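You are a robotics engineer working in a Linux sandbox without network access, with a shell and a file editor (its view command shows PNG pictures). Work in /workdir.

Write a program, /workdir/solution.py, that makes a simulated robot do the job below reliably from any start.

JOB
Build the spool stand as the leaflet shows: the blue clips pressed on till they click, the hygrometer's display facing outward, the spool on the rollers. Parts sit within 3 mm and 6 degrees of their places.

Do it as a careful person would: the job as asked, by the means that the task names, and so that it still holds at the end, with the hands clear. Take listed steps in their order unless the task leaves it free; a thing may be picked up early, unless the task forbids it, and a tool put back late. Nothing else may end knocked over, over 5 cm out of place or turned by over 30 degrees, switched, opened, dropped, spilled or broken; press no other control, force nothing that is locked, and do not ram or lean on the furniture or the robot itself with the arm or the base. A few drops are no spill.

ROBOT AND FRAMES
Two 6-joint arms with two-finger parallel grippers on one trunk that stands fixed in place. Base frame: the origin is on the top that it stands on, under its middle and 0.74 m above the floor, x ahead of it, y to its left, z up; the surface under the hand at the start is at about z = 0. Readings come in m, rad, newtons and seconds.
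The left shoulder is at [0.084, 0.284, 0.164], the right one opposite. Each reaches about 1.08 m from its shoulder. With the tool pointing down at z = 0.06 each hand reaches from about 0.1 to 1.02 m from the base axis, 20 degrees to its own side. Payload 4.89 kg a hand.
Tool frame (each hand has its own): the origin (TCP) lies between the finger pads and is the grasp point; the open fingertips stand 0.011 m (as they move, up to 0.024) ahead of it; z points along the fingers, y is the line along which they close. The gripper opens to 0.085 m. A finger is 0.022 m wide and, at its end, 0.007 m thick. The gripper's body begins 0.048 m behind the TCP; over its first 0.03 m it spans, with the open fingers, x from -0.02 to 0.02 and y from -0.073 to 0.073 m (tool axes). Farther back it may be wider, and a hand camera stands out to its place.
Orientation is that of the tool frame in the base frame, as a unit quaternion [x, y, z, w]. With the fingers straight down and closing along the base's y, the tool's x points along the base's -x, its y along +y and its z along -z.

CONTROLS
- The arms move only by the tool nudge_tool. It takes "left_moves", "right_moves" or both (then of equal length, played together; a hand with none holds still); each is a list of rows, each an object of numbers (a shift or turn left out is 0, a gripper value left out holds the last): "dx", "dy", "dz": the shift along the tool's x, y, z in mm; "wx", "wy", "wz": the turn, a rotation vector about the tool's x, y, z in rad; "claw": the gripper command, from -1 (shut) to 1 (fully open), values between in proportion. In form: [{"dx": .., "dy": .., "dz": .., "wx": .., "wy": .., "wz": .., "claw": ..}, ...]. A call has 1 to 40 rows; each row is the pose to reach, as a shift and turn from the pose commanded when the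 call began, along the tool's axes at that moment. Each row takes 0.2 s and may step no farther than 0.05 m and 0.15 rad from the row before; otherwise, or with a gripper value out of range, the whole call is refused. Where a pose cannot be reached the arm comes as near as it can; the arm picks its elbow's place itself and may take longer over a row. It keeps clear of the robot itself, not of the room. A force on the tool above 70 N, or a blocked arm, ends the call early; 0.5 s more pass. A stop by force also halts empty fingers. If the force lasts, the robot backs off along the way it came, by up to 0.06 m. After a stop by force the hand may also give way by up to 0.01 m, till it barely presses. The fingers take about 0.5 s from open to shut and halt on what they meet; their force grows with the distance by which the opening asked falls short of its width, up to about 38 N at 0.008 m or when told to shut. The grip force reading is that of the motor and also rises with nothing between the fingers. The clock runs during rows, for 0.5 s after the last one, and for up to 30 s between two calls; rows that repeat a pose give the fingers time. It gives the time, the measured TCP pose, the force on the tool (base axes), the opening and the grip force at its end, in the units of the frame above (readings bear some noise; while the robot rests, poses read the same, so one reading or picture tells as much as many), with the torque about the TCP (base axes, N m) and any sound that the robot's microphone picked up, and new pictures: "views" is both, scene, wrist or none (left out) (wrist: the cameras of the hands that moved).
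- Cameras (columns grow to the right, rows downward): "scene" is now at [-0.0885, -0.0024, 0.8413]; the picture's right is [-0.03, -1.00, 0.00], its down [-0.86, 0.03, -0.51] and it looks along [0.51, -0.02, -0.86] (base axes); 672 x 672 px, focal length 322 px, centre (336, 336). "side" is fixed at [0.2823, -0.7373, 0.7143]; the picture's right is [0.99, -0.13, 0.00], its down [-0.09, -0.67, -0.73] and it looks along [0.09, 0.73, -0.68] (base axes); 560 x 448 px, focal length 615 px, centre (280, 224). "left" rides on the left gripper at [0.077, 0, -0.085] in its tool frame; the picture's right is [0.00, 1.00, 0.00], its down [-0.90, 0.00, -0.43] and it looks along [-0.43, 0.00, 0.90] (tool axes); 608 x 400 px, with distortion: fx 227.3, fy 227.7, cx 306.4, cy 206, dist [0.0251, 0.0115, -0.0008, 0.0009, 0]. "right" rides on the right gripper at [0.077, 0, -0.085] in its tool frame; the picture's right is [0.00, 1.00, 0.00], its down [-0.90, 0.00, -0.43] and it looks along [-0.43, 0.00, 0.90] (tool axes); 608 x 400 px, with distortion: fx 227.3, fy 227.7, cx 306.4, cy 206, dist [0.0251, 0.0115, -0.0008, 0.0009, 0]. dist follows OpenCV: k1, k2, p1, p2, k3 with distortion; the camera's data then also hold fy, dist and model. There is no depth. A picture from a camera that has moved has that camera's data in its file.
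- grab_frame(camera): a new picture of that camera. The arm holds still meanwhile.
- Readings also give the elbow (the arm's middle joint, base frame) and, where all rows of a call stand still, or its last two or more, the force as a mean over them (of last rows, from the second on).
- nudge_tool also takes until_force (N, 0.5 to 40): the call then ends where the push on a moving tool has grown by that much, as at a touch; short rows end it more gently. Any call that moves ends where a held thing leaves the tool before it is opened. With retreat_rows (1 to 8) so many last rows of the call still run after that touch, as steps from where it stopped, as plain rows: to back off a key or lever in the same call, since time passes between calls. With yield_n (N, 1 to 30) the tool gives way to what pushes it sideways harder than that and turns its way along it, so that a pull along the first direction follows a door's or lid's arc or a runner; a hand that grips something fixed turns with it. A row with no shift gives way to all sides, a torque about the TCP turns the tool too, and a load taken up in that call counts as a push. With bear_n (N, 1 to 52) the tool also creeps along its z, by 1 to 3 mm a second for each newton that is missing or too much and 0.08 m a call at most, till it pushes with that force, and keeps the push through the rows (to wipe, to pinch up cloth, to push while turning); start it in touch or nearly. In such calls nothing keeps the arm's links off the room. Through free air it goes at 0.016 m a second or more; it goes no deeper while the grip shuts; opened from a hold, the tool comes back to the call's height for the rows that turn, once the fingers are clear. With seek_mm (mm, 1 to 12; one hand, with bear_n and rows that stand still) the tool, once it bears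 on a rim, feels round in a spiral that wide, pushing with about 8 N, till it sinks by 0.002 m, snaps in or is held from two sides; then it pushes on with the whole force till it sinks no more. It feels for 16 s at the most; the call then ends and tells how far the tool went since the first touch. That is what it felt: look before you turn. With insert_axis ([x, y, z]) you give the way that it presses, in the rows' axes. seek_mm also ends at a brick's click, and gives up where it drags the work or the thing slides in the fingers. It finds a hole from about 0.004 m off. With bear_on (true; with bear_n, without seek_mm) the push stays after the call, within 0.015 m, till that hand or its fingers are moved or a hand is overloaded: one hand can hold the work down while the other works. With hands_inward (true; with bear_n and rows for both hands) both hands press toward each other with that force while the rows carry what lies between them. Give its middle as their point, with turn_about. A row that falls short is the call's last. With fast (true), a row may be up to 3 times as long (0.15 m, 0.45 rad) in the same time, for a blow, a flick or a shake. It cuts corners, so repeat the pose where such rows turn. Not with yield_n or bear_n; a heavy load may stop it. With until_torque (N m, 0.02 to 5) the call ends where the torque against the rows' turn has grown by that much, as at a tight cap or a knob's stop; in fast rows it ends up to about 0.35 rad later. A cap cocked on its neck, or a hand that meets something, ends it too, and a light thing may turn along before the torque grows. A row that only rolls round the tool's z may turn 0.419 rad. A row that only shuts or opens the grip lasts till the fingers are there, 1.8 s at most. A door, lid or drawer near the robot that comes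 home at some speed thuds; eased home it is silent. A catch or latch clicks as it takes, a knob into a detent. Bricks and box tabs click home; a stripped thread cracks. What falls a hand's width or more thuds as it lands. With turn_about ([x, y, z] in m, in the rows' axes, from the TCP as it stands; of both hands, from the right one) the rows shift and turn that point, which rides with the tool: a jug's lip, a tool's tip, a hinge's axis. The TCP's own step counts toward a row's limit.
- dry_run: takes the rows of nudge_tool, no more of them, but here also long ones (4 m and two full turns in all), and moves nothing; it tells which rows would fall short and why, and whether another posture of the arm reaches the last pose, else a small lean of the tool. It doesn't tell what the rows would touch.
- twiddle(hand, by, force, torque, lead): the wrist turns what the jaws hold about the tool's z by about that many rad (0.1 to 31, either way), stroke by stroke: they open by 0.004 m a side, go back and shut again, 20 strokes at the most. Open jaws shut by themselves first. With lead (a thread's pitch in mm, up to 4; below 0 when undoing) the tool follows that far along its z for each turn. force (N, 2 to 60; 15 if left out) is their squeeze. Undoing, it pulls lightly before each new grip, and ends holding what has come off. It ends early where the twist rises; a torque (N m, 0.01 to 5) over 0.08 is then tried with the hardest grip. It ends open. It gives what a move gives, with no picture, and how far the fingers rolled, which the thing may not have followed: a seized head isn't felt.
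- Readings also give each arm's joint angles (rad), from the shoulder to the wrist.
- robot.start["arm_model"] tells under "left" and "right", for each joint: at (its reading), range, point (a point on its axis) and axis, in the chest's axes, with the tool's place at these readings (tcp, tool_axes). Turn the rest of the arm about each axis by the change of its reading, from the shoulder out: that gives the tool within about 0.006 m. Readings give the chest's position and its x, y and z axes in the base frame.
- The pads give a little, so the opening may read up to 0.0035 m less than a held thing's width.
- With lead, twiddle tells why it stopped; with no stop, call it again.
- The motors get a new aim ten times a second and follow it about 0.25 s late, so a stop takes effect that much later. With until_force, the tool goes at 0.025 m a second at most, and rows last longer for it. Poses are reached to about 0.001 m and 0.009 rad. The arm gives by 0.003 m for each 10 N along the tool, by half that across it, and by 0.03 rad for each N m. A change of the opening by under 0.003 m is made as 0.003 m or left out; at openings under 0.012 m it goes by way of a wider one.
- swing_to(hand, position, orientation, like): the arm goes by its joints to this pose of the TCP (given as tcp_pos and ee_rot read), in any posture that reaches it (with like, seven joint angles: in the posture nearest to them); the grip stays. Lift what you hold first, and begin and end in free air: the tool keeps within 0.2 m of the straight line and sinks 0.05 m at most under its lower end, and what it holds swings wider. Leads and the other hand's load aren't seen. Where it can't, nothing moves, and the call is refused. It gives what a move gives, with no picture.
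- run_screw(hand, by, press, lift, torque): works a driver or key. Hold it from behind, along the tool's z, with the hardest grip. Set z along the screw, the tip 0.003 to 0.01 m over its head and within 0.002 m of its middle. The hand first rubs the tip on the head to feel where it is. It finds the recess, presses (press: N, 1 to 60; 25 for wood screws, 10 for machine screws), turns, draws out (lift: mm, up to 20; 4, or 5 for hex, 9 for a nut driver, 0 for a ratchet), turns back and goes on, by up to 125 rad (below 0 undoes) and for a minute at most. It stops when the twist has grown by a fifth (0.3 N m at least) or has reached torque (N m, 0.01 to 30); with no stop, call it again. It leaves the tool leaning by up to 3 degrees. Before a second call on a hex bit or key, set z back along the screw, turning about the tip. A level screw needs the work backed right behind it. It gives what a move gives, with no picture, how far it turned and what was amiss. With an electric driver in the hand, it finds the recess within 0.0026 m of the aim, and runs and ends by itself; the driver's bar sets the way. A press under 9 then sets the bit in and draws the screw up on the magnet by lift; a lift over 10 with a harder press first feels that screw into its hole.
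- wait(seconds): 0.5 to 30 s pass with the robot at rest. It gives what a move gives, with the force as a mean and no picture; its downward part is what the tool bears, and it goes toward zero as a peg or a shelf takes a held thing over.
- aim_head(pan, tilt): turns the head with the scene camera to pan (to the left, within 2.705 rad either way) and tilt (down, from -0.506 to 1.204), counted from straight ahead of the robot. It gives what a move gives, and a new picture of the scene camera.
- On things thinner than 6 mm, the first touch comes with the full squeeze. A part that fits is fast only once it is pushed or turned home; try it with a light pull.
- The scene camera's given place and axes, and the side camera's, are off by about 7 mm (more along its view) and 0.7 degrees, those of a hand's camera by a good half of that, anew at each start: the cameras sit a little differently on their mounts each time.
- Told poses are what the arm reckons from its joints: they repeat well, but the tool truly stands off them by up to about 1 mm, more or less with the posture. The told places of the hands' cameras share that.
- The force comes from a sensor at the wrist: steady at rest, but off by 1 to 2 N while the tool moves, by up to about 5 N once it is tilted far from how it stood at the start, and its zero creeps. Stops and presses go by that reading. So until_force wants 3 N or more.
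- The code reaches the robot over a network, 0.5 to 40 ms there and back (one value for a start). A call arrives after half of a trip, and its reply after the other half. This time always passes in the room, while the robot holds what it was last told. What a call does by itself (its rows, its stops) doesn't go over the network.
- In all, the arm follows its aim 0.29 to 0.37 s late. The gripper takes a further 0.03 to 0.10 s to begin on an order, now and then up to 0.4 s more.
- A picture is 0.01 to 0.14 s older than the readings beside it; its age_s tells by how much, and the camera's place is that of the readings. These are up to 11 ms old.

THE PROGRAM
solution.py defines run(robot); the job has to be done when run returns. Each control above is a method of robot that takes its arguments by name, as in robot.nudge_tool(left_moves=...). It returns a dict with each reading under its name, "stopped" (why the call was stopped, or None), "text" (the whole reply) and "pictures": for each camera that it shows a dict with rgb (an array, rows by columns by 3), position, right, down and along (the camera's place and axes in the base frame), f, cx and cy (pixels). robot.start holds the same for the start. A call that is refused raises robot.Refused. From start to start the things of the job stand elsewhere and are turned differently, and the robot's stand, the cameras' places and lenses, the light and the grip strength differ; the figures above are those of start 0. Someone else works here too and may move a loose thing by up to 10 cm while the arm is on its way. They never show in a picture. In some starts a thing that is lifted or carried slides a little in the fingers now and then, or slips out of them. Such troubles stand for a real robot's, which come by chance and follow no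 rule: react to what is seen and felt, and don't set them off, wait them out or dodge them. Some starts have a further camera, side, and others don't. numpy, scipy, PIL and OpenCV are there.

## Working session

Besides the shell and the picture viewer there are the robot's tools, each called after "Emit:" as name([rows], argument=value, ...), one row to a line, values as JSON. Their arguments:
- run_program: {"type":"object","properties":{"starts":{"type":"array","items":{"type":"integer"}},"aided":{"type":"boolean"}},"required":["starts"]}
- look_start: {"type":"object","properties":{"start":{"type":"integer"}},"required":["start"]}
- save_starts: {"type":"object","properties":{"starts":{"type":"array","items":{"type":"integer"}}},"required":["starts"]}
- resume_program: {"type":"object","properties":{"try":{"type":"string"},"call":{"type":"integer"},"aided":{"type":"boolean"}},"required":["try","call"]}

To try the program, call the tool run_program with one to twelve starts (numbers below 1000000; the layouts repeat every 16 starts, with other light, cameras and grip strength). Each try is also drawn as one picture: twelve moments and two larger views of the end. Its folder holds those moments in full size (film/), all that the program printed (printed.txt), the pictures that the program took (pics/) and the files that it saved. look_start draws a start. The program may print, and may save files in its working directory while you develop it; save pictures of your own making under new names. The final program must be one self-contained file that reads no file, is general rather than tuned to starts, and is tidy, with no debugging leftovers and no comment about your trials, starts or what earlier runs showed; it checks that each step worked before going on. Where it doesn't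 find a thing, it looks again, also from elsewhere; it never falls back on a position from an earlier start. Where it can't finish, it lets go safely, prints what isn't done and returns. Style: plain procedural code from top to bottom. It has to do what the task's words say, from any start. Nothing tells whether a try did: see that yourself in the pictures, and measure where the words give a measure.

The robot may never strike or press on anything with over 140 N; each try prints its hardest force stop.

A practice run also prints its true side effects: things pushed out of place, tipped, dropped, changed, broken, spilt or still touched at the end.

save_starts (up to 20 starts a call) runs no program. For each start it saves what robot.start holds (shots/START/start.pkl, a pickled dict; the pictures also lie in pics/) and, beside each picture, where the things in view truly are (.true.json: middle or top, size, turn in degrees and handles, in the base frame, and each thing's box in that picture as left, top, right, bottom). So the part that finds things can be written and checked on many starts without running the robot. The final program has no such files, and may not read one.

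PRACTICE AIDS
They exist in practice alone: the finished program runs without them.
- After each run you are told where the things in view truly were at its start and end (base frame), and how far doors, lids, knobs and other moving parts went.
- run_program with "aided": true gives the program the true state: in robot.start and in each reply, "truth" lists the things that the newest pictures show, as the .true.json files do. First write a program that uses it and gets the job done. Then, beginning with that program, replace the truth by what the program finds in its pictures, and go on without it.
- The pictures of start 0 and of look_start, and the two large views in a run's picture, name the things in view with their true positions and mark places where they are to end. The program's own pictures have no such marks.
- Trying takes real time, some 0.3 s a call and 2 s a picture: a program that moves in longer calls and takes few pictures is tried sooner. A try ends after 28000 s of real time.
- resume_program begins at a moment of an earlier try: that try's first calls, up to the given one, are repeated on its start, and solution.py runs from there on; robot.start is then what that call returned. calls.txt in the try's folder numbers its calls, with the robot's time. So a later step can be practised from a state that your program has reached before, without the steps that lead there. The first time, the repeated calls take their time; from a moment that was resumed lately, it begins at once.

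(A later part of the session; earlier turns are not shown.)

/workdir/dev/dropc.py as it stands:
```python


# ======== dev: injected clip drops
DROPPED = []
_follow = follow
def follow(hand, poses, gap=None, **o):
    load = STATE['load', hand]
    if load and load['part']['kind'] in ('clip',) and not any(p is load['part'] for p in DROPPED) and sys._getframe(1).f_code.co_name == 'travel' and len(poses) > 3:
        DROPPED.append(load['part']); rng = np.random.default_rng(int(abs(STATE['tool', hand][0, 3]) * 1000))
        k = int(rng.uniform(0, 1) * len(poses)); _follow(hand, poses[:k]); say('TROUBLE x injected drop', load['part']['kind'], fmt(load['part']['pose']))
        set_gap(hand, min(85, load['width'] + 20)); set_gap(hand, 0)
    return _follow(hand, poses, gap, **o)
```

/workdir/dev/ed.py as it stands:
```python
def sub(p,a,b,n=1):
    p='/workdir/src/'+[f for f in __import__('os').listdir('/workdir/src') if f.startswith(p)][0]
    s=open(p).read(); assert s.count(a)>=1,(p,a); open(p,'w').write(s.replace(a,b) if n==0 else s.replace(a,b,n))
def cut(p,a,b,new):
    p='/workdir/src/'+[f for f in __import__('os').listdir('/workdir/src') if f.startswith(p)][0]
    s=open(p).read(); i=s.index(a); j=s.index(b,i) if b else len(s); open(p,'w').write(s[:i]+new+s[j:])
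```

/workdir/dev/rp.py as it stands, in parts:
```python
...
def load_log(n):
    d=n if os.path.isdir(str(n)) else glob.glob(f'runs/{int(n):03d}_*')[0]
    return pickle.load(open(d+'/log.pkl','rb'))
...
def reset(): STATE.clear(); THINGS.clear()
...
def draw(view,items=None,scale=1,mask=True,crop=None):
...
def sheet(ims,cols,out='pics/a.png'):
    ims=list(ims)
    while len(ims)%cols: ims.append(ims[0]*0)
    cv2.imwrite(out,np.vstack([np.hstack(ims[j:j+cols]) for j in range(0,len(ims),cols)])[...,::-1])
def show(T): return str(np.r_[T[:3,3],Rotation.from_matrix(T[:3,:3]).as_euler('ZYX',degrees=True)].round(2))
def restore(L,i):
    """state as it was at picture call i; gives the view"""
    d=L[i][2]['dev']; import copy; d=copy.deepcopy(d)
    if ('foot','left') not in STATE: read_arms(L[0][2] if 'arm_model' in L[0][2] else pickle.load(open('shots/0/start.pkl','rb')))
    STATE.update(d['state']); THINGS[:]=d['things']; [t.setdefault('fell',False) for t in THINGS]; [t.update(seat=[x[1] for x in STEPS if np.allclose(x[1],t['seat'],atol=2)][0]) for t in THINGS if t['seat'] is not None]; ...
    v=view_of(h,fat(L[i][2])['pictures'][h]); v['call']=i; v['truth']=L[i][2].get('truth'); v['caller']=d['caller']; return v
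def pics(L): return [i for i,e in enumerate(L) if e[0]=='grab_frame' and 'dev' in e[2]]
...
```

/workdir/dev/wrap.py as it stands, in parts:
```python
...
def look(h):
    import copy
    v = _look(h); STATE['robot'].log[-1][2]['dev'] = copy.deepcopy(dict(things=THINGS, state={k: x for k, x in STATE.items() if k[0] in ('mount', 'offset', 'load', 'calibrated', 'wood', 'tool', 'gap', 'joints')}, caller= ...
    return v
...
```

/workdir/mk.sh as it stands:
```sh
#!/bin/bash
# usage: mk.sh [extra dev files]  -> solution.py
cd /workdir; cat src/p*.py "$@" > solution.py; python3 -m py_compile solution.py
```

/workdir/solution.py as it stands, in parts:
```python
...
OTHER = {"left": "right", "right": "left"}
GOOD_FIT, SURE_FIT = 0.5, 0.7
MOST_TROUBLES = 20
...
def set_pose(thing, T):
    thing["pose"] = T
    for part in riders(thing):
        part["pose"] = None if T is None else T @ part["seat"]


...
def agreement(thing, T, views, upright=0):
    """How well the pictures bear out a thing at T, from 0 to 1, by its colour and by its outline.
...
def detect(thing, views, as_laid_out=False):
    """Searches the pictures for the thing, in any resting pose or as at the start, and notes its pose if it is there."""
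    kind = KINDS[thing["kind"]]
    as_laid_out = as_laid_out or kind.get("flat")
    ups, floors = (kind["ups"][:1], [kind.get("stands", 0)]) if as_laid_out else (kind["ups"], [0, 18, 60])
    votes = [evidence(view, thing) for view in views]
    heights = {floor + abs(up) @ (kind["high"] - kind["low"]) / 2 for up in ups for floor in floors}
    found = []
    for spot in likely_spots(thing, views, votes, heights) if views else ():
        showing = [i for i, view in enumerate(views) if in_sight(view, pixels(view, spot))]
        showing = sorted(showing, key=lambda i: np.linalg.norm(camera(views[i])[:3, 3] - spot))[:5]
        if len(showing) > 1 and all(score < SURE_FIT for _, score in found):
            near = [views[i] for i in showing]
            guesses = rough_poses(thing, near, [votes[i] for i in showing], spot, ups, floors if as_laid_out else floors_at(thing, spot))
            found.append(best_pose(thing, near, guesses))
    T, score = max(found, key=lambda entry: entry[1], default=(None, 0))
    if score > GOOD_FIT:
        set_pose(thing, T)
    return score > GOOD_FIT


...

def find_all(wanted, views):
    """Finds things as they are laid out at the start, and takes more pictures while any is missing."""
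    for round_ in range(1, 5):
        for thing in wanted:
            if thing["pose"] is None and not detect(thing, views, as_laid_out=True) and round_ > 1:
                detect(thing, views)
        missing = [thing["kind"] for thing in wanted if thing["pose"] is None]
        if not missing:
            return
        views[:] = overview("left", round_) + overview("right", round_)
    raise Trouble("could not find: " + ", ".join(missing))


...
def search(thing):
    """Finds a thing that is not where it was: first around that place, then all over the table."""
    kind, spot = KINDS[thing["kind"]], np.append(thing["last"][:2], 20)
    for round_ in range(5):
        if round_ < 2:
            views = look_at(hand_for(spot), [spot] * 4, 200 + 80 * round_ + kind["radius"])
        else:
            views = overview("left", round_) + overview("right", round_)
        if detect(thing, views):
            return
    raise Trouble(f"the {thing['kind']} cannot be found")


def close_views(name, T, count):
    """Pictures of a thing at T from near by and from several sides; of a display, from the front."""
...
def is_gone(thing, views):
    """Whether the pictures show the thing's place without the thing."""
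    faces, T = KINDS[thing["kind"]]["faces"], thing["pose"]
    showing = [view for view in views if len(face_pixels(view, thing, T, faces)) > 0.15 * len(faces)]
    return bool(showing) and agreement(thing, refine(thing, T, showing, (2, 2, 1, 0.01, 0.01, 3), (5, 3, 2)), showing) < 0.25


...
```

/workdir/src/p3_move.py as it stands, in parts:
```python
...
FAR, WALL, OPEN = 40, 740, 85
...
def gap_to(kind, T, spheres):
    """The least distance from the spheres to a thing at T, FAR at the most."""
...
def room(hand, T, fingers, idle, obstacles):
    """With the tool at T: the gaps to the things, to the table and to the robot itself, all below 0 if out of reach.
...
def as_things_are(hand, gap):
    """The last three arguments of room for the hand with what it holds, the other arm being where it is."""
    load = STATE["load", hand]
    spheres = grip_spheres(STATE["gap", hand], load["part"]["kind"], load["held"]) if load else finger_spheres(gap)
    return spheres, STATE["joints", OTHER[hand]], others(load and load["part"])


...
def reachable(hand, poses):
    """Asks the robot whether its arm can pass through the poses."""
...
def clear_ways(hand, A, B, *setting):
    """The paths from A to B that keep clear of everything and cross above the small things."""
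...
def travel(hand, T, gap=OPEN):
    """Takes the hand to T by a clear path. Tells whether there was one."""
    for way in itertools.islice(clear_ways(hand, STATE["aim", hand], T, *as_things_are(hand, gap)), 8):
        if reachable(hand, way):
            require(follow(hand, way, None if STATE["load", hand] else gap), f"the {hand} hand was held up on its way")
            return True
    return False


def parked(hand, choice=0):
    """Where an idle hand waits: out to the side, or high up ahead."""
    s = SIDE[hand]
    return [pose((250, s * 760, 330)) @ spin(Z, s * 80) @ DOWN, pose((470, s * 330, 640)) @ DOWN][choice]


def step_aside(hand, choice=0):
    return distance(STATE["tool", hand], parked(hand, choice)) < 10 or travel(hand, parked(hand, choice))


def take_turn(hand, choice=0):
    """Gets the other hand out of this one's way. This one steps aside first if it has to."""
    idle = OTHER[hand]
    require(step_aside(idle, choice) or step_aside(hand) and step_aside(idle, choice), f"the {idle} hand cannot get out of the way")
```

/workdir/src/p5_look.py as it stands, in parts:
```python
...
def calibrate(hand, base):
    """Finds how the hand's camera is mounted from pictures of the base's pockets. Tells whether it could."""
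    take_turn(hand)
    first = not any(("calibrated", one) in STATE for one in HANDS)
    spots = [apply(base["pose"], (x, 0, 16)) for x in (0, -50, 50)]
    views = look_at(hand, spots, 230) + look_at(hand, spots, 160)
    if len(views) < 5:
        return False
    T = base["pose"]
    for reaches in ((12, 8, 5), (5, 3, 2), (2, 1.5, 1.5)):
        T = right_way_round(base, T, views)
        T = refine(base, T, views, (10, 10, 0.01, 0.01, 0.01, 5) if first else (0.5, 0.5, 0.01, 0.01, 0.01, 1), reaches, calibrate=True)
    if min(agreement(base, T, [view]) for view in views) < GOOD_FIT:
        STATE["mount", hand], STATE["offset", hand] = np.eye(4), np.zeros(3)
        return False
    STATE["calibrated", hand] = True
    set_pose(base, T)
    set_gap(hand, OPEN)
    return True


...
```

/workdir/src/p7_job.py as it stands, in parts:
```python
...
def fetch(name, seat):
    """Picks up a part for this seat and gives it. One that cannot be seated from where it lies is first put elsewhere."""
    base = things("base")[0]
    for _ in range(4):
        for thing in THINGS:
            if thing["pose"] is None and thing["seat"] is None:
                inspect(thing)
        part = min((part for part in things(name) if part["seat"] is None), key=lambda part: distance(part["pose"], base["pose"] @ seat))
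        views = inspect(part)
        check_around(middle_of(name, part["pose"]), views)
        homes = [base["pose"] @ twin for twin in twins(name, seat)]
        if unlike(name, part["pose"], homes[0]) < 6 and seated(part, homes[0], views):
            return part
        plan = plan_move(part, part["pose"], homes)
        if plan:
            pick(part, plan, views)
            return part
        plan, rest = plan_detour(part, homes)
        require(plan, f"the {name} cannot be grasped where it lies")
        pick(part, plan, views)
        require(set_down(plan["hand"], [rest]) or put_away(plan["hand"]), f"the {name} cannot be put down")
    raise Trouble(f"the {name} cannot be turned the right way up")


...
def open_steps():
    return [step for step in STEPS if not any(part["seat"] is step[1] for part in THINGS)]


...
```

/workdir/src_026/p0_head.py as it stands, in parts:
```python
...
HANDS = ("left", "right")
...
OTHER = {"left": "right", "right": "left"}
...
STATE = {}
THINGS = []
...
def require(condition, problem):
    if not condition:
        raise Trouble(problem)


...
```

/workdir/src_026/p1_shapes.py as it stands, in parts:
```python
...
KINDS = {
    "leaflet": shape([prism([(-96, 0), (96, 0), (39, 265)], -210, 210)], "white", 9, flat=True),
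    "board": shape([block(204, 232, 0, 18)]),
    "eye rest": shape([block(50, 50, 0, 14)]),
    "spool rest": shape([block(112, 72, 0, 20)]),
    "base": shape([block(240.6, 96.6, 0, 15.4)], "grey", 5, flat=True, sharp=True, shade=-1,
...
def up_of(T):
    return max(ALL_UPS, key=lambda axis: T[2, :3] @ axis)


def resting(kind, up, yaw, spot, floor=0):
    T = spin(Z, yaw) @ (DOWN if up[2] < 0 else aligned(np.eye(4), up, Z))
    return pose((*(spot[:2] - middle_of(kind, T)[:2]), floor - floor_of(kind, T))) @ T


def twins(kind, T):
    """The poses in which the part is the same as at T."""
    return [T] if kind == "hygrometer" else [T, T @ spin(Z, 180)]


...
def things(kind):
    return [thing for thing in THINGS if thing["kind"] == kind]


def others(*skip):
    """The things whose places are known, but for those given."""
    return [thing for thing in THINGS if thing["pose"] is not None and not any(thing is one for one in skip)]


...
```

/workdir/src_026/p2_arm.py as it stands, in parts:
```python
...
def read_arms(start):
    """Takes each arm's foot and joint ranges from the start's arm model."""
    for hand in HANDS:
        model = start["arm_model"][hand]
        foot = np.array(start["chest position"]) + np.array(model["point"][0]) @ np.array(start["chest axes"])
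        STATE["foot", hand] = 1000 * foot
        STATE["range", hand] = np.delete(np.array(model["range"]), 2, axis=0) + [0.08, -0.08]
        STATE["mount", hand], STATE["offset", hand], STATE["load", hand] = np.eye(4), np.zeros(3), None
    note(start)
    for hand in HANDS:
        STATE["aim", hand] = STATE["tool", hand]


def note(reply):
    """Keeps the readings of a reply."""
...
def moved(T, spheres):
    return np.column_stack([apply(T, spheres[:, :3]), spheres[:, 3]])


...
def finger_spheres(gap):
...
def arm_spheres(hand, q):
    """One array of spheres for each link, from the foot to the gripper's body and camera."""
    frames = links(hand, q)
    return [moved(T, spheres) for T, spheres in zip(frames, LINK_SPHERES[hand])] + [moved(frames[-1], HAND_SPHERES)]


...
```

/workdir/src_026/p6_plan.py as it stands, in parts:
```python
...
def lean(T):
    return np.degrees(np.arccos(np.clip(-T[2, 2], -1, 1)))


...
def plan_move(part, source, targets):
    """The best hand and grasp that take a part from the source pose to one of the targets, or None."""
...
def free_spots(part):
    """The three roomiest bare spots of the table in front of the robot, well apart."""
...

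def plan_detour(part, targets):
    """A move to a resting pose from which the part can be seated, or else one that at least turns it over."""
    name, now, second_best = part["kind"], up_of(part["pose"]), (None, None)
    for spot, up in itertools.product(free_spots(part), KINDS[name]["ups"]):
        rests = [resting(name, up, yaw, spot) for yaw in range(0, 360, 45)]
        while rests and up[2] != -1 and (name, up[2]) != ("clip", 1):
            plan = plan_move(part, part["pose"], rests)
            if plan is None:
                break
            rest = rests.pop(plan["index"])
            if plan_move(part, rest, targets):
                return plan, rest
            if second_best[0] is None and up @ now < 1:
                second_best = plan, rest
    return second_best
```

```bash
cd /workdir && cat > /tmp/e.py <<'EOF'
exec(open('/workdir/dev/ed.py').read())
sub('p3','''    for way in itertools.islice(clear_ways(hand, STATE["aim", hand], T, *as_things_are(hand, gap)), 8):
        if reachable(hand, way):
''','''    for way in itertools.islice(clear_ways(hand, STATE["aim", hand], T, *as_things_are(hand, gap)), 8):
        if reachable(hand, way):
            STATE["trail", hand].append(STATE["aim", hand])
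''')
sub('p2','''STATE["mount", hand], STATE["offset", hand], STATE["load", hand] = np.eye(4), np.zeros(3), None''',
'''STATE["mount", hand], STATE["offset", hand] = np.eye(4), np.zeros(3)
        STATE["load", hand], STATE["trail", hand] = None, []''')
cut('p3','def take_turn(','require(step_aside(idle, choice) or','''def back_out(hand, choice=0):
    """Takes a hand out of a dead end to its waiting place, by way of the places that it came from."""
    return any(travel(hand, earlier) and step_aside(hand, choice) for earlier in STATE["trail", hand][:-7:-1])


def take_turn(hand, choice=0):
    """Gets the other hand out of this one's way. This one steps aside first if it has to."""
    idle = OTHER[hand]
    ''')
sub('p3','''    require(step_aside(idle, choice) or step_aside(hand) and step_aside(idle, choice), f"the {idle} hand cannot get out of the way")''',
'''    if not step_aside(idle, choice):
        if not step_aside(hand):
            back_out(hand)
        require(step_aside(idle, choice) or back_out(idle, choice), f"the {idle} hand cannot get out of the way")''')
cut('p6','def plan_detour(','    return second_best','''def plan_detour(part, targets):
    """A move to a resting pose from which the part can be seated; else one that turns it over, or at least gives it more room."""
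    name, now, makeshifts = part["kind"], up_of(part["pose"]), []
    for spot, up in itertools.product(free_spots(part), KINDS[name]["ups"]):
        rests = [resting(name, up, yaw, spot) for yaw in range(0, 360, 45)]
        unturned, useful = up @ now == 1, up[2] != -1 and (name, up[2]) != ("clip", 1)
        while rests and (useful or unturned):
            plan = plan_move(part, part["pose"], rests)
            if plan is None:
                break
            rest = rests.pop(plan["index"])
            if plan_move(part, rest, targets):
                return plan, rest
            makeshifts.append((unturned, plan, rest))
''')
sub('p6','    return second_best','    return min(makeshifts, key=lambda makeshift: makeshift[0])[1:] if makeshifts else (None, None)')
sub('p7','''    for _ in range(4):
        for thing in THINGS:''','''    for _ in range(5):
        for thing in THINGS:''')
EOF
cat dev/ed.py; python3 /tmp/e.py; tail -22 src/p3_move.py; tail -20 src/p6_plan.py
```

```text
def sub(p,a,b,n=1):
    p='/workdir/src/'+[f for f in __import__('os').listdir('/workdir/src') if f.startswith(p)][0]
    s=open(p).read(); assert s.count(a)>=1,(p,a); open(p,'w').write(s.replace(a,b) if n==0 else s.replace(a,b,n))
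def cut(p,a,b,new):
    p='/workdir/src/'+[f for f in __import__('os').listdir('/workdir/src') if f.startswith(p)][0]
    s=open(p).read(); i=s.index(a); j=s.index(b,i) if b else len(s); open(p,'w').write(s[:i]+new+s[j:])
    s = SIDE[hand]
    return [pose((250, s * 760, 330)) @ spin(Z, s * 80) @ DOWN, pose((470, s * 330, 640)) @ DOWN][choice]


def step_aside(hand, choice=0):
    return distance(STATE["tool", hand], parked(hand, choice)) < 10 or travel(hand, parked(hand, choice))


def back_out(hand, choice=0):
    """Takes a hand out of a dead end to its waiting place, by way of the places that it came from."""
    return any(travel(hand, earlier) and step_aside(hand, choice) for earlier in STATE["trail", hand][:-7:-1])


def take_turn(hand, choice=0):
    """Gets the other hand out of this one's way. This one steps aside first if it has to."""
    idle = OTHER[hand]
    if not step_aside(idle, choice):
        if not step_aside(hand):
            back_out(hand)
        require(step_aside(idle, choice) or back_out(idle, choice), f"the {idle} hand cannot get out of the way")


    return chosen[:3]


def plan_detour(part, targets):
    """A move to a resting pose from which the part can be seated; else one that turns it over, or at least gives it more room."""
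    name, now, makeshifts = part["kind"], up_of(part["pose"]), []
    for spot, up in itertools.product(free_spots(part), KINDS[name]["ups"]):
        rests = [resting(name, up, yaw, spot) for yaw in range(0, 360, 45)]
        unturned, useful = up @ now == 1, up[2] != -1 and (name, up[2]) != ("clip", 1)
        while rests and (useful or unturned):
            plan = plan_move(part, part["pose"], rests)
            if plan is None:
                break
            rest = rests.pop(plan["index"])
            if plan_move(part, rest, targets):
                return plan, rest
            makeshifts.append((unturned, plan, rest))
    return min(makeshifts, key=lambda makeshift: makeshift[0])[1:] if makeshifts else (None, None)
```

```bash
cd /workdir && cat > /tmp/a.py <<'EOF'
exec(open('/workdir/dev/rp.py').read())
L=load_log('runs/028_start9'); reset()
tr=[]
for i in (296,299,302):
    restore(L,i); tr.append(STATE['tool','left'])
v=restore(L,306)
for h in HANDS: STATE['aim',h]=STATE['tool',h]
h='left'; setting=as_things_are(h,OPEN)
A=STATE['aim',h]
for e in tr[::-1]:
    t=time.time(); w=next(clear_ways(h,A,e,*setting),None); w2=next(clear_ways(h,e,parked(h),*setting),None); print(show(e), w is not None, w2 is not None, time.time()-t)
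    if w: A=e
L=load_log('runs/028_start7'); reset()
i=[j for j in pics(L) if j<=374][-1]; v=restore(L,i)
for h in HANDS: STATE['aim',h]=STATE['tool',h]
part=min(things('clip'),key=lambda p: np.linalg.norm(p['pose'][:2,3]-[333,-189])); print(show(part['pose']))
base=things('base')[0]; seat=open_steps()[0][1]; homes=[base['pose']@t for t in twins('clip',seat)]
t=time.time(); plan,rest=plan_detour(part,homes); print(plan and (plan['hand'],plan['park'],plan['cost'],plan['grasp']['width']), rest is not None and show(rest), time.time()-t, free_spots(part))
EOF
python3 /tmp/a.py
```

```text
[ 113.65  -46.63  111.2    -8.54   -2.45 -146.22] True True 0.13659167289733887
[147.95  36.67 122.2   29.92  14.53 179.95] True True 0.09508419036865234
[103.75  28.07 130.   119.9   -0.47 179.87] True True 0.09714984893798828
[ 333.65 -189.44   11.81   15.63    0.    180.  ]
('right', 0, np.float64(20.812613019622347), 22) [ 460.  -460.    11.8   -0.     0.   180. ] 101.38213968276978 [array([ 460, -460,   10]), array([260, 480,  10]), array([ 280, -200,   10])]
```

```bash
cd /workdir && rm -rf src_028 && cp -r src src_028 && ./mk.sh dev/wrap.py dev/dropc.py
```

```text
(no output)
```

Emit:
run_program(starts=[9,7,5,14], aided=true)

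```text
start 9: the program ran to its end; ended at 2032 s after 1171 calls; force stops 0; side effects: none; picture: runs/029_start9/film.png
truly, at the start (base frame, m): stand base middle [0.38, -0.045, 0.008], turned 146.0 degrees; orange side frame middle [0.417, 0.205, 0.033], turned -90.0 degrees; white roller middle [0.347, 0.244, 0.026], turned -90.0 degrees; orange side frame middle [0.463, 0.205, 0.033], turned -90.0 degrees; white roller middle [0.347, 0.164, 0.026], turned -90.0 degrees; green desiccant pod middle [0.178, -0.18, 0.022], turned -53.0 degrees; black hygrometer middle [0.348, -0.294, 0.019], turned -32.0 degrees; yellow filament eye middle [0.23, -0.381, 0.04], turned -54.0 degrees; small sample spool middle [0.451, -0.315, 0.084], turned -106.0 degrees; blue axle clip middle [0.594, 0.094, 0.006], turned 128.0 degrees; blue axle clip middle [0.13, 0.198, 0.006], turned 74.0 degrees; blue axle clip middle [0.098, 0.026, 0.006], turned 65.0 degrees; blue axle clip middle [0.179, -0.03, 0.006], turned 58.0 degrees; leaflet middle [0.642, -0.18, 0.133], turned -87.0 degrees; spool rest middle [0.452, -0.314, 0.01], turned -106.0 degrees; parts board middle [0.365, 0.205, 0.009], turned -90.0 degrees
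truly, at the end (base frame, m): stand base middle [0.381, -0.045, 0.008], turned 146.0 degrees; orange side frame middle [0.362, -0.073, 0.033], turned -34.0 degrees; white roller middle [0.415, -0.067, 0.048], turned -34.0 degrees; orange side frame middle [0.4, -0.017, 0.033], turned -34.0 degrees; white roller middle [0.348, -0.022, 0.048], turned -34.0 degrees; green desiccant pod middle [0.46, -0.098, 0.028], turned -34.0 degrees; black hygrometer middle [0.322, 0.031, 0.025], turned 146.0 degrees; yellow filament eye middle [0.288, -0.011, 0.04], turned -34.0 degrees; small sample spool middle [0.381, -0.045, 0.116], turned -34.0 degrees; blue axle clip middle [0.433, -0.039, 0.063], turned -35.0 degrees; blue axle clip middle [0.367, 0.006, 0.063], turned 146.0 degrees; blue axle clip middle [0.395, -0.095, 0.063], turned 146.0 degrees; blue axle clip middle [0.329, -0.051, 0.063], turned 146.0 degrees
Looking again: could not find: clip
Trying again: the clip left the fingers
Trying again: the clip left the fingers
Trying again: the clip left the fingers
Trying again: the clip left the fingers
Trying again: the clip left the fingers
Trying again: the clip left the fingers
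Trying again: the clip left the fingers
Trying again: the clip has slid in the fingers
Trying again: the clip left the fingers
Trying again: the fingers met something on the way to the clip
Trying again: the fingers met something on the way to the clip
Trying again: the fingers met something on the way to the clip
The spool stand is built.

start 7: the program ran to its end; ended at 1434 s after 739 calls; force stops 0; side effects: none; picture: runs/029_start7/film.png
truly, at the start (base frame, m): stand base middle [0.337, -0.044, 0.008], turned -166.0 degrees; orange side frame middle [0.416, 0.226, 0.033], turned -95.0 degrees; white roller middle [0.349, 0.272, 0.026], turned -95.0 degrees; orange side frame middle [0.461, 0.222, 0.033], turned -95.0 degrees; white roller middle [0.342, 0.192, 0.026], turned -95.0 degrees; green desiccant pod middle [0.163, -0.247, 0.022], turned 128.0 degrees; black hygrometer middle [0.476, -0.3, 0.019], turned -124.0 degrees; yellow filament eye middle [0.239, -0.436, 0.04], turned -105.0 degrees; small sample spool middle [0.367, -0.287, 0.084], turned -116.0 degrees; blue axle clip middle [0.324, 0.085, 0.006], turned 141.0 degrees; blue axle clip middle [0.164, 0.013, 0.006], turned 39.0 degrees; blue axle clip middle [0.181, -0.125, 0.006], turned 81.0 degrees; blue axle clip middle [0.475, -0.188, 0.006], turned -89.0 degrees; leaflet middle [0.647, -0.089, 0.133], turned -94.0 degrees; spool rest middle [0.368, -0.285, 0.01], turned -116.0 degrees; parts board middle [0.364, 0.231, 0.009], turned -95.0 degrees
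truly, at the end (base frame, m): stand base middle [0.337, -0.044, 0.008], turned -166.0 degrees; orange side frame middle [0.346, -0.077, 0.033], turned -166.0 degrees; white roller middle [0.377, -0.035, 0.048], turned -166.0 degrees; orange side frame middle [0.33, -0.011, 0.033], turned -166.0 degrees; white roller middle [0.299, -0.054, 0.048], turned -166.0 degrees; green desiccant pod middle [0.431, -0.021, 0.028], turned -166.0 degrees; black hygrometer middle [0.242, -0.037, 0.025], turned -166.0 degrees; yellow filament eye middle [0.25, -0.091, 0.04], turned 14.0 degrees; small sample spool middle [0.338, -0.045, 0.116], turned -166.0 degrees; blue axle clip middle [0.291, -0.021, 0.063], turned 14.0 degrees; blue axle clip middle [0.307, -0.087, 0.063], turned 13.0 degrees; blue axle clip middle [0.368, -0.002, 0.063], turned -166.0 degrees; blue axle clip middle [0.385, -0.068, 0.063], turned 16.0 degrees
Trying again: the clip left the fingers
Trying again: the clip left the fingers
Trying again: the clip left the fingers
Trying again: the clip left the fingers
The spool stand is built.

start 5: the program ran to its end; ended at 1204 s after 691 calls; force stops 0; side effects: none; picture: runs/029_start5/film.png
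truly, at the start (base frame, m): stand base middle [0.401, -0.092, 0.008], turned -142.0 degrees; orange side frame middle [0.417, 0.205, 0.033], turned -90.0 degrees; white roller middle [0.347, 0.244, 0.026], turned -90.0 degrees; orange side frame middle [0.463, 0.205, 0.033], turned -90.0 degrees; white roller middle [0.347, 0.164, 0.026], turned -90.0 degrees; green desiccant pod middle [0.21, -0.132, 0.022], turned 119.0 degrees; black hygrometer middle [0.301, -0.401, 0.019], turned -80.0 degrees; yellow filament eye middle [0.179, -0.321, 0.04], turned -111.0 degrees; small sample spool middle [0.393, -0.325, 0.084], turned -69.0 degrees; blue axle clip middle [0.497, 0.185, 0.006], turned -27.0 degrees; blue axle clip middle [0.166, 0.13, 0.006], turned 54.0 degrees; blue axle clip middle [0.254, 0.35, 0.006], turned -90.0 degrees; blue axle clip middle [0.073, 0.245, 0.006], turned -150.0 degrees; leaflet middle [0.663, -0.084, 0.133], turned -90.0 degrees; parts board middle [0.365, 0.205, 0.009], turned -90.0 degrees; spool rest middle [0.392, -0.323, 0.01], turned -69.0 degrees
truly, at the end (base frame, m): stand base middle [0.332, -0.032, 0.008], turned -134.0 degrees; orange side frame middle [0.357, -0.056, 0.033], turned -134.0 degrees; white roller middle [0.36, -0.003, 0.048], turned -134.0 degrees; orange side frame middle [0.307, -0.009, 0.033], turned -134.0 degrees; white roller middle [0.304, -0.062, 0.048], turned -134.0 degrees; green desiccant pod middle [0.398, 0.037, 0.028], turned -133.0 degrees; black hygrometer middle [0.247, -0.078, 0.025], turned -133.0 degrees; yellow filament eye middle [0.283, -0.118, 0.04], turned -133.0 degrees; small sample spool middle [0.333, -0.033, 0.116], turned 46.0 degrees; blue axle clip middle [0.384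, -0.027, 0.063], turned 46.0 degrees; blue axle clip middle [0.329, -0.085, 0.063], turned 47.0 degrees; blue axle clip middle [0.335, 0.02, 0.063], turned -134.0 degrees; blue axle clip middle [0.28, -0.038, 0.063], turned -133.0 degrees
Trying again: the clip left the fingers
Trying again: the clip left the fingers
Trying again: the clip left the fingers
Trying again: the clip left the fingers
The spool stand is built.

start 14: the program ran to its end; ended at 1211 s after 682 calls; force stops 0; side effects: none; picture: runs/029_start14/film.png
truly, at the start (base frame, m): stand base middle [0.373, -0.072, 0.008], turned -106.0 degrees; orange side frame middle [0.358, 0.222, 0.033], turned -94.0 degrees; white roller middle [0.29, 0.266, 0.026], turned -94.0 degrees; orange side frame middle [0.404, 0.219, 0.033], turned -94.0 degrees; white roller middle [0.285, 0.186, 0.026], turned -94.0 degrees; green desiccant pod middle [0.238, -0.159, 0.022], turned 101.0 degrees; black hygrometer middle [0.34, -0.49, 0.019], turned 158.0 degrees; yellow filament eye middle [0.207, -0.349, 0.04], turned -102.0 degrees; small sample spool middle [0.454, -0.32, 0.084], turned -69.0 degrees; blue axle clip middle [0.152, -0.069, 0.006], turned 30.0 degrees; blue axle clip middle [0.327, 0.384, 0.006], turned -129.0 degrees; blue axle clip middle [0.211, 0.038, 0.006], turned 11.0 degrees; blue axle clip middle [0.16, -0.136, 0.006], turned -21.0 degrees; leaflet middle [0.64, -0.013, 0.133], turned -97.0 degrees; spool rest middle [0.453, -0.318, 0.01], turned -69.0 degrees; parts board middle [0.306, 0.225, 0.009], turned -94.0 degrees
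truly, at the end (base frame, m): stand base middle [0.373, -0.072, 0.008], turned -106.0 degrees; orange side frame middle [0.341, -0.063, 0.033], turned -106.0 degrees; white roller middle [0.385, -0.034, 0.048], turned -106.0 degrees; orange side frame middle [0.406, -0.082, 0.033], turned -106.0 degrees; white roller middle [0.362, -0.111, 0.048], turned -106.0 degrees; green desiccant pod middle [0.4, 0.02, 0.028], turned 74.0 degrees; black hygrometer middle [0.319, -0.151, 0.025], turned -106.0 degrees; yellow filament eye middle [0.369, -0.171, 0.04], turned -106.0 degrees; small sample spool middle [0.373, -0.072, 0.117], turned -106.0 degrees; blue axle clip middle [0.417, -0.043, 0.063], turned 75.0 degrees; blue axle clip middle [0.329, -0.101, 0.063], turned -106.0 degrees; blue axle clip middle [0.395, -0.12, 0.063], turned 73.0 degrees; blue axle clip middle [0.352, -0.024, 0.063], turned -106.0 degrees
Trying again: the clip left the fingers
Trying again: the clip left the fingers
Trying again: the clip left the fingers
Trying again: the clip left the fingers
The spool stand is built.
```

```bash
cd /workdir; awk '$1<260' runs/029_start9/dev.txt | grep "clip\|TROUBLE\|calib" | cut -c1-150 | head -50; echo; grep -B7 -A3 "fingers met" runs/029_start9/dev.txt | grep -v "   best" | cut -c1-150; echo; grep "clip" runs/028_start9/dev.txt | head -12 | cut -c1-150
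```

```text
59 calib right True [ 1.44 -1.55  9.28] [ 0.34 -0.47  0.11] [-0.02  0.06 -0.01] [380.2 -45.7   0.  146.    0.    0. ]
85 calib left True [-0.32  1.71 -0.53] [ 0.14 -0.28 -0.27] [-0.26 -0.68 -0.  ] [380.3 -45.6   0.  146.1   0.    0. ]
85    best clip 5 [592.2  91.2   5.7 127.7   0.   90. ] 0.66
85    best clip 4 [97.3 26.3  5.8 64.3 -0.  90. ] 0.59
85    best clip 4 [177.8 -30.1   5.7  59.    0.   90. ] 0.57
85    best clip 5 [128.4 197.7   5.7  72.2  -0.   90. ] 0.46
85    best clip 4 [97.3 26.3  5.8 64.3 -0.  90. ] 0.59
85    best clip 4 [177.8 -30.1   5.7  59.    0.   90. ] 0.57
85    best clip 5 [128.4 197.7   5.7  72.2  -0.   90. ] 0.46
85    best clip 4 [177.8 -30.1   5.7  59.    0.   90. ] 0.57
85    best clip 5 [128.4 197.7   5.7  72.2  -0.   90. ] 0.46
85    best clip 5 [128.4 197.7   5.7  72.2  -0.   90. ] 0.46
114    best clip 4 [135.2 197.3   5.7 -71.1   0.   90. ] 0.37
114    best clip 4 [135.8 196.4   5.7 101.3  -0.  -90. ] 0.39
156    best clip 4 [126.7 197.1   5.7  71.4   0.   90. ] 0.47
156    best clip 4 [126.8 197.1   5.7  71.8   0.   90. ] 0.47
200    best clip 5 [135.2 197.6   5.7 -61.9  -0.   90. ] 0.35
200    best clip 5 [135.7 197.    5.7 109.    0.  -90. ] 0.37
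242 TROUBLE could not find: clip 0.19

945 inspect clip [ 524.5 -126.1    5.8  -95.5    0.   -90. ] err [ 0.1 -1.3 -0.2] y85.0 t90
951 inspect clip [ 524.6 -126.     5.8  -95.5    0.   -90. ] err [ 0.2 -1.2 -0.2] y85.0 t90
951 plan clip None
951 detour ('left', 0, 22, 22, '[337.4 440.    5.8 -90.    0.  -90. ]')
954   refit clip [ 524.6 -126.1    5.8  -95.3    0.   -90. ] 0.89 err [ 0.2 -1.4 -0.2] y85.0 t90
955 TROUBLE the fingers met something on the way to the clip 0.89
962 inspect clip [ 524.7 -126.1    5.7  -95.5    0.   -90. ] err [ 0.3 -1.4 -0.3] y85.0 t90
962 plan clip None
962 detour ('right', 1, 25, 22, '[340.  442.6   5.8 180.    0.  -90. ]')
967   refit clip [ 524.6 -126.2    5.7  -95.5    0.   -90. ] 0.87 err [ 0.2 -1.5 -0.3] y85.0 t90
968 TROUBLE the fingers met something on the way to the clip 0.87
977 inspect clip [ 524.9 -126.1    5.8  -95.6    0.   -90. ] err [ 0.5 -1.3 -0.2] y85.0 t90
977 plan clip None
977 detour ('right', 1, 32, 22, '[340.  442.6   5.8 180.    0.  -90. ]')
984   refit clip [ 524.6 -126.3    5.8  -95.5    0.   -90. ] 0.88 err [ 0.2 -1.5 -0.2] y85.0 t90
985 TROUBLE the fingers met something on the way to the clip 0.88
994 inspect clip [ 524.8 -126.3    5.8  -95.5    0.   -90. ] err [ 0.4 -1.6 -0.2] y85.0 t90
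994 plan clip None

85    best clip 5 [592.8  91.    5.7 128.6   0.   90. ] 0.72
85    best clip 4 [97.1 26.5  5.8 63.3 -0.  90. ] 0.6
85    best clip 4 [177.5 -30.    5.8  58.3   0.   90. ] 0.6
85    best clip 5 [128.4 197.8   5.7  70.4  -0.   90. ] 0.48
85    best clip 4 [177.5 -30.    5.8  58.3   0.   90. ] 0.6
85    best clip 5 [128.4 197.8   5.7  70.4  -0.   90. ] 0.48
85    best clip 5 [128.4 197.8   5.7  70.4  -0.   90. ] 0.48
114    best clip 4 [127.3 197.    5.7  72.    0.   90. ] 0.55
208    best clip 2 [176.6 -29.5   5.8  57.6   0.   90. ] 0.84
208 inspect clip [176.6 -29.5   5.8  57.6   0.   90. ] err [-0.2 -0.9 -0.2] y58.0 t90
208 plan clip ('left', 0, 65, 22, 38)
211   refit clip [176.6 -29.8   5.8  58.    0.   90. ] 0.85 err [-0.2 -1.1 -0.2] y58.0 t90
```

```bash
cd /workdir && cat > /tmp/a.py <<'EOF'
exec(open('/workdir/dev/rp.py').read())
L=load_log('runs/029_start9'); reset()
ims=[]
for i in (954,967,984):
    v=restore(L,i); h=v['hand']; n,kw,r=L[i+1]; f0=L[i-1][2][h+'_force']
    print(i,h,n,r['stopped'],np.round(r[h+'_tcp_pos'],4),np.round(r[h+'_force'],1),np.round(r[h+'_ft_torque'],2),np.round(f0,1),len(kw[h+'_moves']))
    note(r); T=STATE['tool',h]; print(show(T), lean(T), STATE['gap',h])
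    sp=np.vstack(arm_spheres(h,STATE['joints',h])[1:]+[moved(T,finger_spheres(STATE['gap',h]))])
    for t in others():
        g=gap_to(t['kind'],t['pose'],sp)
        if g<30: print('   ',t['kind'],round(g,1),show(t['pose']))
    v=restore(L,i); ims.append(draw(v,mask=False))
print([ (t['name'],t['centre'],t['size'],t['yaw']) for t in v['truth'] if 'leaflet' in t['name']])
sheet(ims,2)
EOF
python3 /tmp/a.py; sed -n '/^994/,/^1030/p' runs/029_start9/dev.txt | grep -v "   best" | head -12 | cut -c1-150
```

```text
954 left nudge_tool stopped in row 15 (left hand): the force on the tool changed by as much as was asked; the commanded pose now lies on the row's line, as far along as the tool got [ 0.53 -0.13  0.03] [-0.9 -0.6  0.2] [ 0.09 -0.11  0.01] [-1.1 -0.5 -0.3] 16
[ 530.6  -126.64   31.1   174.61    0.    180.  ] 0.0 36.3
    leaflet 4.1 [ 644.47 -181.18    0.      2.91    0.     -0.  ]
    base 27.5 [380.83 -45.71   0.   145.91   0.01   0.  ]
    clip 7.2 [ 524.58 -125.99    5.75  -95.47    0.    -90.  ]
967 right nudge_tool stopped in row 15 (right hand): the force on the tool changed by as much as was asked; the commanded pose now lies on the row's line, as far along as the tool got [ 0.53 -0.13  0.03] [-0.9 -1.8 -0.2] [ 0.3  -0.06  0.03] [-1.  -1.2 -0.1] 16
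[ 529.51 -126.72   29.89  174.5    -0.25  179.67] 0.41310095888558324 35.9
    leaflet 4.6 [ 644.47 -181.18    0.      2.91    0.     -0.  ]
    base 26.5 [380.83 -45.71   0.   145.91   0.01   0.  ]
    clip 7.2 [ 524.7  -126.14    5.75  -95.5     0.    -90.  ]
984 right nudge_tool stopped in row 15 (right hand): the force on the tool changed by as much as was asked; the commanded pose now lies on the row's line, as far along as the tool got [ 0.53 -0.13  0.03] [-0.7  0.1  0. ] [ 0.01 -0.04  0.02] [-1.4 -0.9  0.1] 16
[ 530.11 -126.72   30.79  174.38   -0.36  179.67] 0.48607020460994893 35.9
    leaflet 4.5 [ 644.47 -181.18    0.      2.91    0.     -0.  ]
    base 27.0 [380.83 -45.71   0.   145.91   0.01   0.  ]
    clip 7.2 [ 524.9  -126.07    5.75  -95.57    0.    -90.  ]
[('leaflet', [0.643, -0.18, 0.133], [0.42, 0.193, 0.265], -87.0)]
994 inspect clip [ 524.8 -126.3    5.8  -95.5    0.   -90. ] err [ 0.4 -1.6 -0.2] y85.0 t90
994 plan clip None
994 detour ('left', 0, 35, 22, '[340.  442.6   5.8 180.    0.  -90. ]')
1001   refit clip [ 524.5 -126.6    5.8  -95.3    0.   -90. ] 0.84 err [ 0.1 -1.8 -0.2] y85.0 t90
1003   refit clip [ 524.1 -126.7    5.8  -95.2    0.   -90. ] 0.72 err [-0.3 -1.9 -0.2] y85.0 t90
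1005   picked gap 21.8
1011   lower 3.5 0.4 [0.2 0.1]
1019 inspect clip [340.  441.6   5.8 179.9   0.  -90. ] err [-1.  -2.  -0.2] y0.0 t90
1019 plan clip ('left', 0, 66, 22, 38)
1022   refit clip [339.9 441.7   5.8 179.8   0.  -90. ] 0.8 err [-1.1 -1.9 -0.2] y0.0 t90
1024   refit clip [339.8 442.2   5.9 179.7   0.  -90. ] 0.43 err [-1.3 -1.4 -0.1] y0.0 t90
1026   picked gap 21.8
```

View /workdir/pics/a.png

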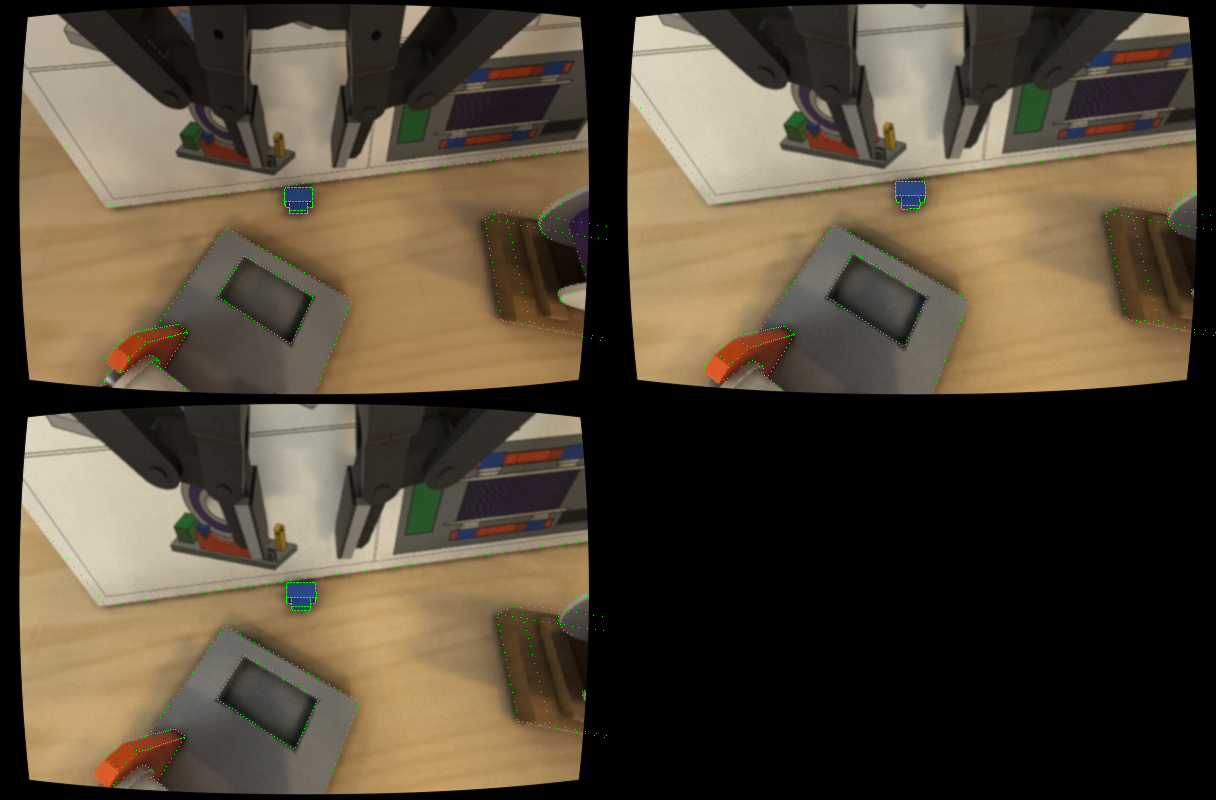

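```bash
cd /workdir && cat > /tmp/e.py <<'EOF'
exec(open('/workdir/dev/ed.py').read())
sub('p0','GOOD_FIT, SURE_FIT = 0.5, 0.7','POOR_FIT, GOOD_FIT, SURE_FIT = 0.25, 0.5, 0.7')
sub('p4','''in any resting pose or as at the start, and notes its pose if it is there."""''','''in any resting pose or as laid out. Gives the best pose with its agreement."""''')
sub('p4','''    T, score = max(found, key=lambda entry: entry[1], default=(None, 0))
    if score > GOOD_FIT:
        set_pose(thing, T)
    return score > GOOD_FIT
''','''    return max(found, key=lambda entry: entry[1], default=(None, 0))
''')
cut('p5','def find_all(','        missing = [','''def locate(thing, views, as_laid_out=False, closer=True):
    """Notes the thing's pose if the pictures show it, and tells whether they do. A doubtful find may get a closer look."""
    T, score = detect(thing, views, as_laid_out)
    if closer and POOR_FIT < score <= GOOD_FIT:
        set_pose(thing, T)
        T, score = detect(thing, close_views(thing["kind"], T, 3))
    set_pose(thing, T if score > GOOD_FIT else None)
    return score > GOOD_FIT


def find_all(wanted, views):
    """Finds things as they are laid out at the start, and takes more pictures while any is missing."""
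    calibrated = all(("calibrated", hand) in STATE for hand in HANDS)
    for round_ in range(1, 5):
        for as_laid_out, closer in ((True, False), (round_ == 1, calibrated)):
            for thing in wanted:
                if thing["pose"] is None:
                    locate(thing, views, as_laid_out, closer)
''')
sub('p5','        if detect(thing, views):','        if locate(thing, views):')
sub('p5','showing) < 0.25','showing) < POOR_FIT')
EOF
python3 /tmp/e.py; grep -n "detect(" src/*.py dev/wrap.py; cat > dev/lint.py <<'EOF'
import ast,re,sys,collections
s=open('/workdir/solution.py').read(); t=ast.parse(s)
names=collections.Counter(n.id for n in ast.walk(t) if isinstance(n,ast.Name) and isinstance(n.ctx,ast.Load))
for n in t.body:
    if isinstance(n,(ast.FunctionDef,ast.ClassDef)) and not names[n.name]: print('unused def',n.name)
    if isinstance(n,ast.Assign):
        for x in ast.walk(n):
            if isinstance(x,ast.Name) and isinstance(x.ctx,ast.Store) and not names[x.id]: print('unused const',x.id)
for f in ast.walk(t):
    if isinstance(f,ast.FunctionDef):
        used={n.id for n in ast.walk(f) if isinstance(n,ast.Name) and isinstance(n.ctx,ast.Load)}
        st={n.id for n in ast.walk(f) if isinstance(n,ast.Name) and isinstance(n.ctx,ast.Store)}|{a.arg for a in f.args.args}
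        if st-used-{'_'}: print(f.name,'unused',st-used-{'_'})
import builtins
defined={n.id for n in ast.walk(t) if isinstance(n,ast.Name) and isinstance(n.ctx,ast.Store)}|{n.name for n in ast.walk(t) if isinstance(n,(ast.FunctionDef,ast.ClassDef))}|{a.arg for n in ast.walk(t) if isinstance(n,ast.arguments) for a in n.args+[x for x in (n.vararg,n.kwarg) if x]}|{n.name for n in ast.walk(t) if isinstance(n,ast.ExceptHandler)}|set(dir(builtins))|{'np','cv2','itertools','Rotation'}
print('undefined',set(names)-defined)
d=collections.Counter(n.name for n in t.body if isinstance(n,ast.FunctionDef)); print('dups',[k for k,v in d.items() if v>1])
print(len(s.splitlines()),'lines; longest',max(map(len,s.splitlines())), 'over140', sum(len(l)>140 for l in s.splitlines()))
print([l for l in s.splitlines() if re.search(r'open\(|pickle|truth|start \d|trial|debug',l)])
EOF
./mk.sh && python3 dev/lint.py; grep -n "#" solution.py
```

```text
src/p4_vision.py:375:def detect(thing, views, as_laid_out=False):
src/p5_look.py:84:    T, score = detect(thing, views, as_laid_out)
src/p5_look.py:87:        T, score = detect(thing, close_views(thing["kind"], T, 3))
unused def run
undefined set()
dups []
1661 lines; longest 150 over140 7
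[]
31:# ---------------------------------------------------------------- poses
99:# ---------------------------------------------------------------- shapes
226:# The leaflet's steps: a kind of part, its place on the base, and how far above that place it meets the rim if it misses.
290:# ---------------------------------------------------------------- arms
421:# ---------------------------------------------------------------- room to move
487:# ---------------------------------------------------------------- moving
649:# ---------------------------------------------------------------- pictures
791:# ---------------------------------------------------------------- fitting shapes to pictures
873:    facing = 0.5 if kind["colour"] == "black" else 0.25  # Seen aslant, black faces mirror their surroundings.
1041:# ---------------------------------------------------------------- looking
1238:# ---------------------------------------------------------------- choosing grasps
1352:# ---------------------------------------------------------------- handling parts
1444:    # The wrist sticks at very small turns, so it comes to its pose from a larger one.
1524:# ---------------------------------------------------------------- the job
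```

```bash
cd /workdir && awk 'length>135{print FILENAME":"FNR": "$0}' src/p*.py
```

```text
src/p1_shapes.py:14:     return prism([(x - length / 2, z0), (x + length / 2, z0), (x + length / 2, z1), (x - length / 2, z1)], y - width / 2, y + width / 2)
src/p1_shapes.py:68:     out from its face: a lighter or darker shade, or a display. ups are its axes that may point up at rest. A grip is a closing axis, the width across
src/p2_arm.py:112:         pad = [(x, y, z, 0.3) for x in np.linspace(-10.7, 10.7, 7) for y in (0.3, 3.5, 6.7) for z in (-0.3, -3, -6, -10, -15, -21, -28, -37)]
src/p3_move.py:92:     STATE["aim", hand] = aim if pressing and not reply["stopped"] else tool @ pose(lead[:3, 3].clip(-0.55, 0.55), rotvec(lead).clip(-0.005, 0.005))
src/p4_vision.py:10:     view = {"hand": hand, "told": pose(1000 * np.array(picture["position"]), turn), "focal": lens.diagonal()[:2], "centre": lens[:2, 2],
src/p4_vision.py:203:         shift, weight, slopes = (np.concatenate(part) for part in zip(*[edge_equations(view, thing, T, reach, pivot) for view in views]))
src/p4_vision.py:347:     clear = all(gap_to(other["kind"], other["pose"], solid) > -3.4 for other in others(thing, *riders(thing)) if KINDS[other["kind"]]["colour"])
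src/p4_vision.py:353:     fits = [(U, likelihood * possible(thing, U) * agreement(thing, U, views)) for T in guesses for U, likelihood in settle(thing, T, views)]
src/p4_vision.py:388:             guesses = rough_poses(thing, near, [votes[i] for i in showing], spot, ups, floors if as_laid_out else floors_at(thing, spot))
src/p5_look.py:72:         T = refine(base, T, views, (10, 10, 0.01, 0.01, 0.01, 5) if first else (0.5, 0.5, 0.01, 0.01, 0.01, 1), reaches, calibrate=True)
src/p5_look.py:175:             T, score = best_pose(thing, views, [T] + rough_poses(thing, views, votes, spot, KINDS[name]["ups"], floors_at(thing, spot)))
src/p6_plan.py:49:     return (next(clear_ways(hand, start, first, finger_spheres(grasp["opening"]), idle, others(part) + [{**part, "pose": source}]), None) is not None
src/p6_plan.py:64:         fitting = [i for i, target in enumerate(targets) if max(lean(source @ grasp["tool"]), lean(target @ grasp["tool"])) < MOST_LEAN]
src/p7_job.py:55:     fits = [refine(part, tool @ pose(aside * X) @ load["taken"], [view], freedom, (3, 3, 2, 1.5), tool[:3, :3]) for aside in (0, -1.5, 1.5)]
src/p7_job.py:73:             hand, STATE["joints", OTHER[hand]], load["part"], raised(target, 2.5), load["held"], load["width"], load["width"] + 8, 1.2))
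src/p7_job.py:154:     choices = [(abs(joints_for(hand, T) - STATE["joints", hand]).max() + 0.01 * distance(STATE["tool", hand], T), hand, T) for hand, T in choices
src/p7_job.py:181:     if KINDS[name].get("display") and (right_way_round(part, T, views) is not T or sum(panel_votes(part, T, view).sum() for view in views) < 10):
src/p7_job.py:193:         part = min((part for part in things(name) if part["seat"] is None), key=lambda part: distance(part["pose"], base["pose"] @ seat))
```

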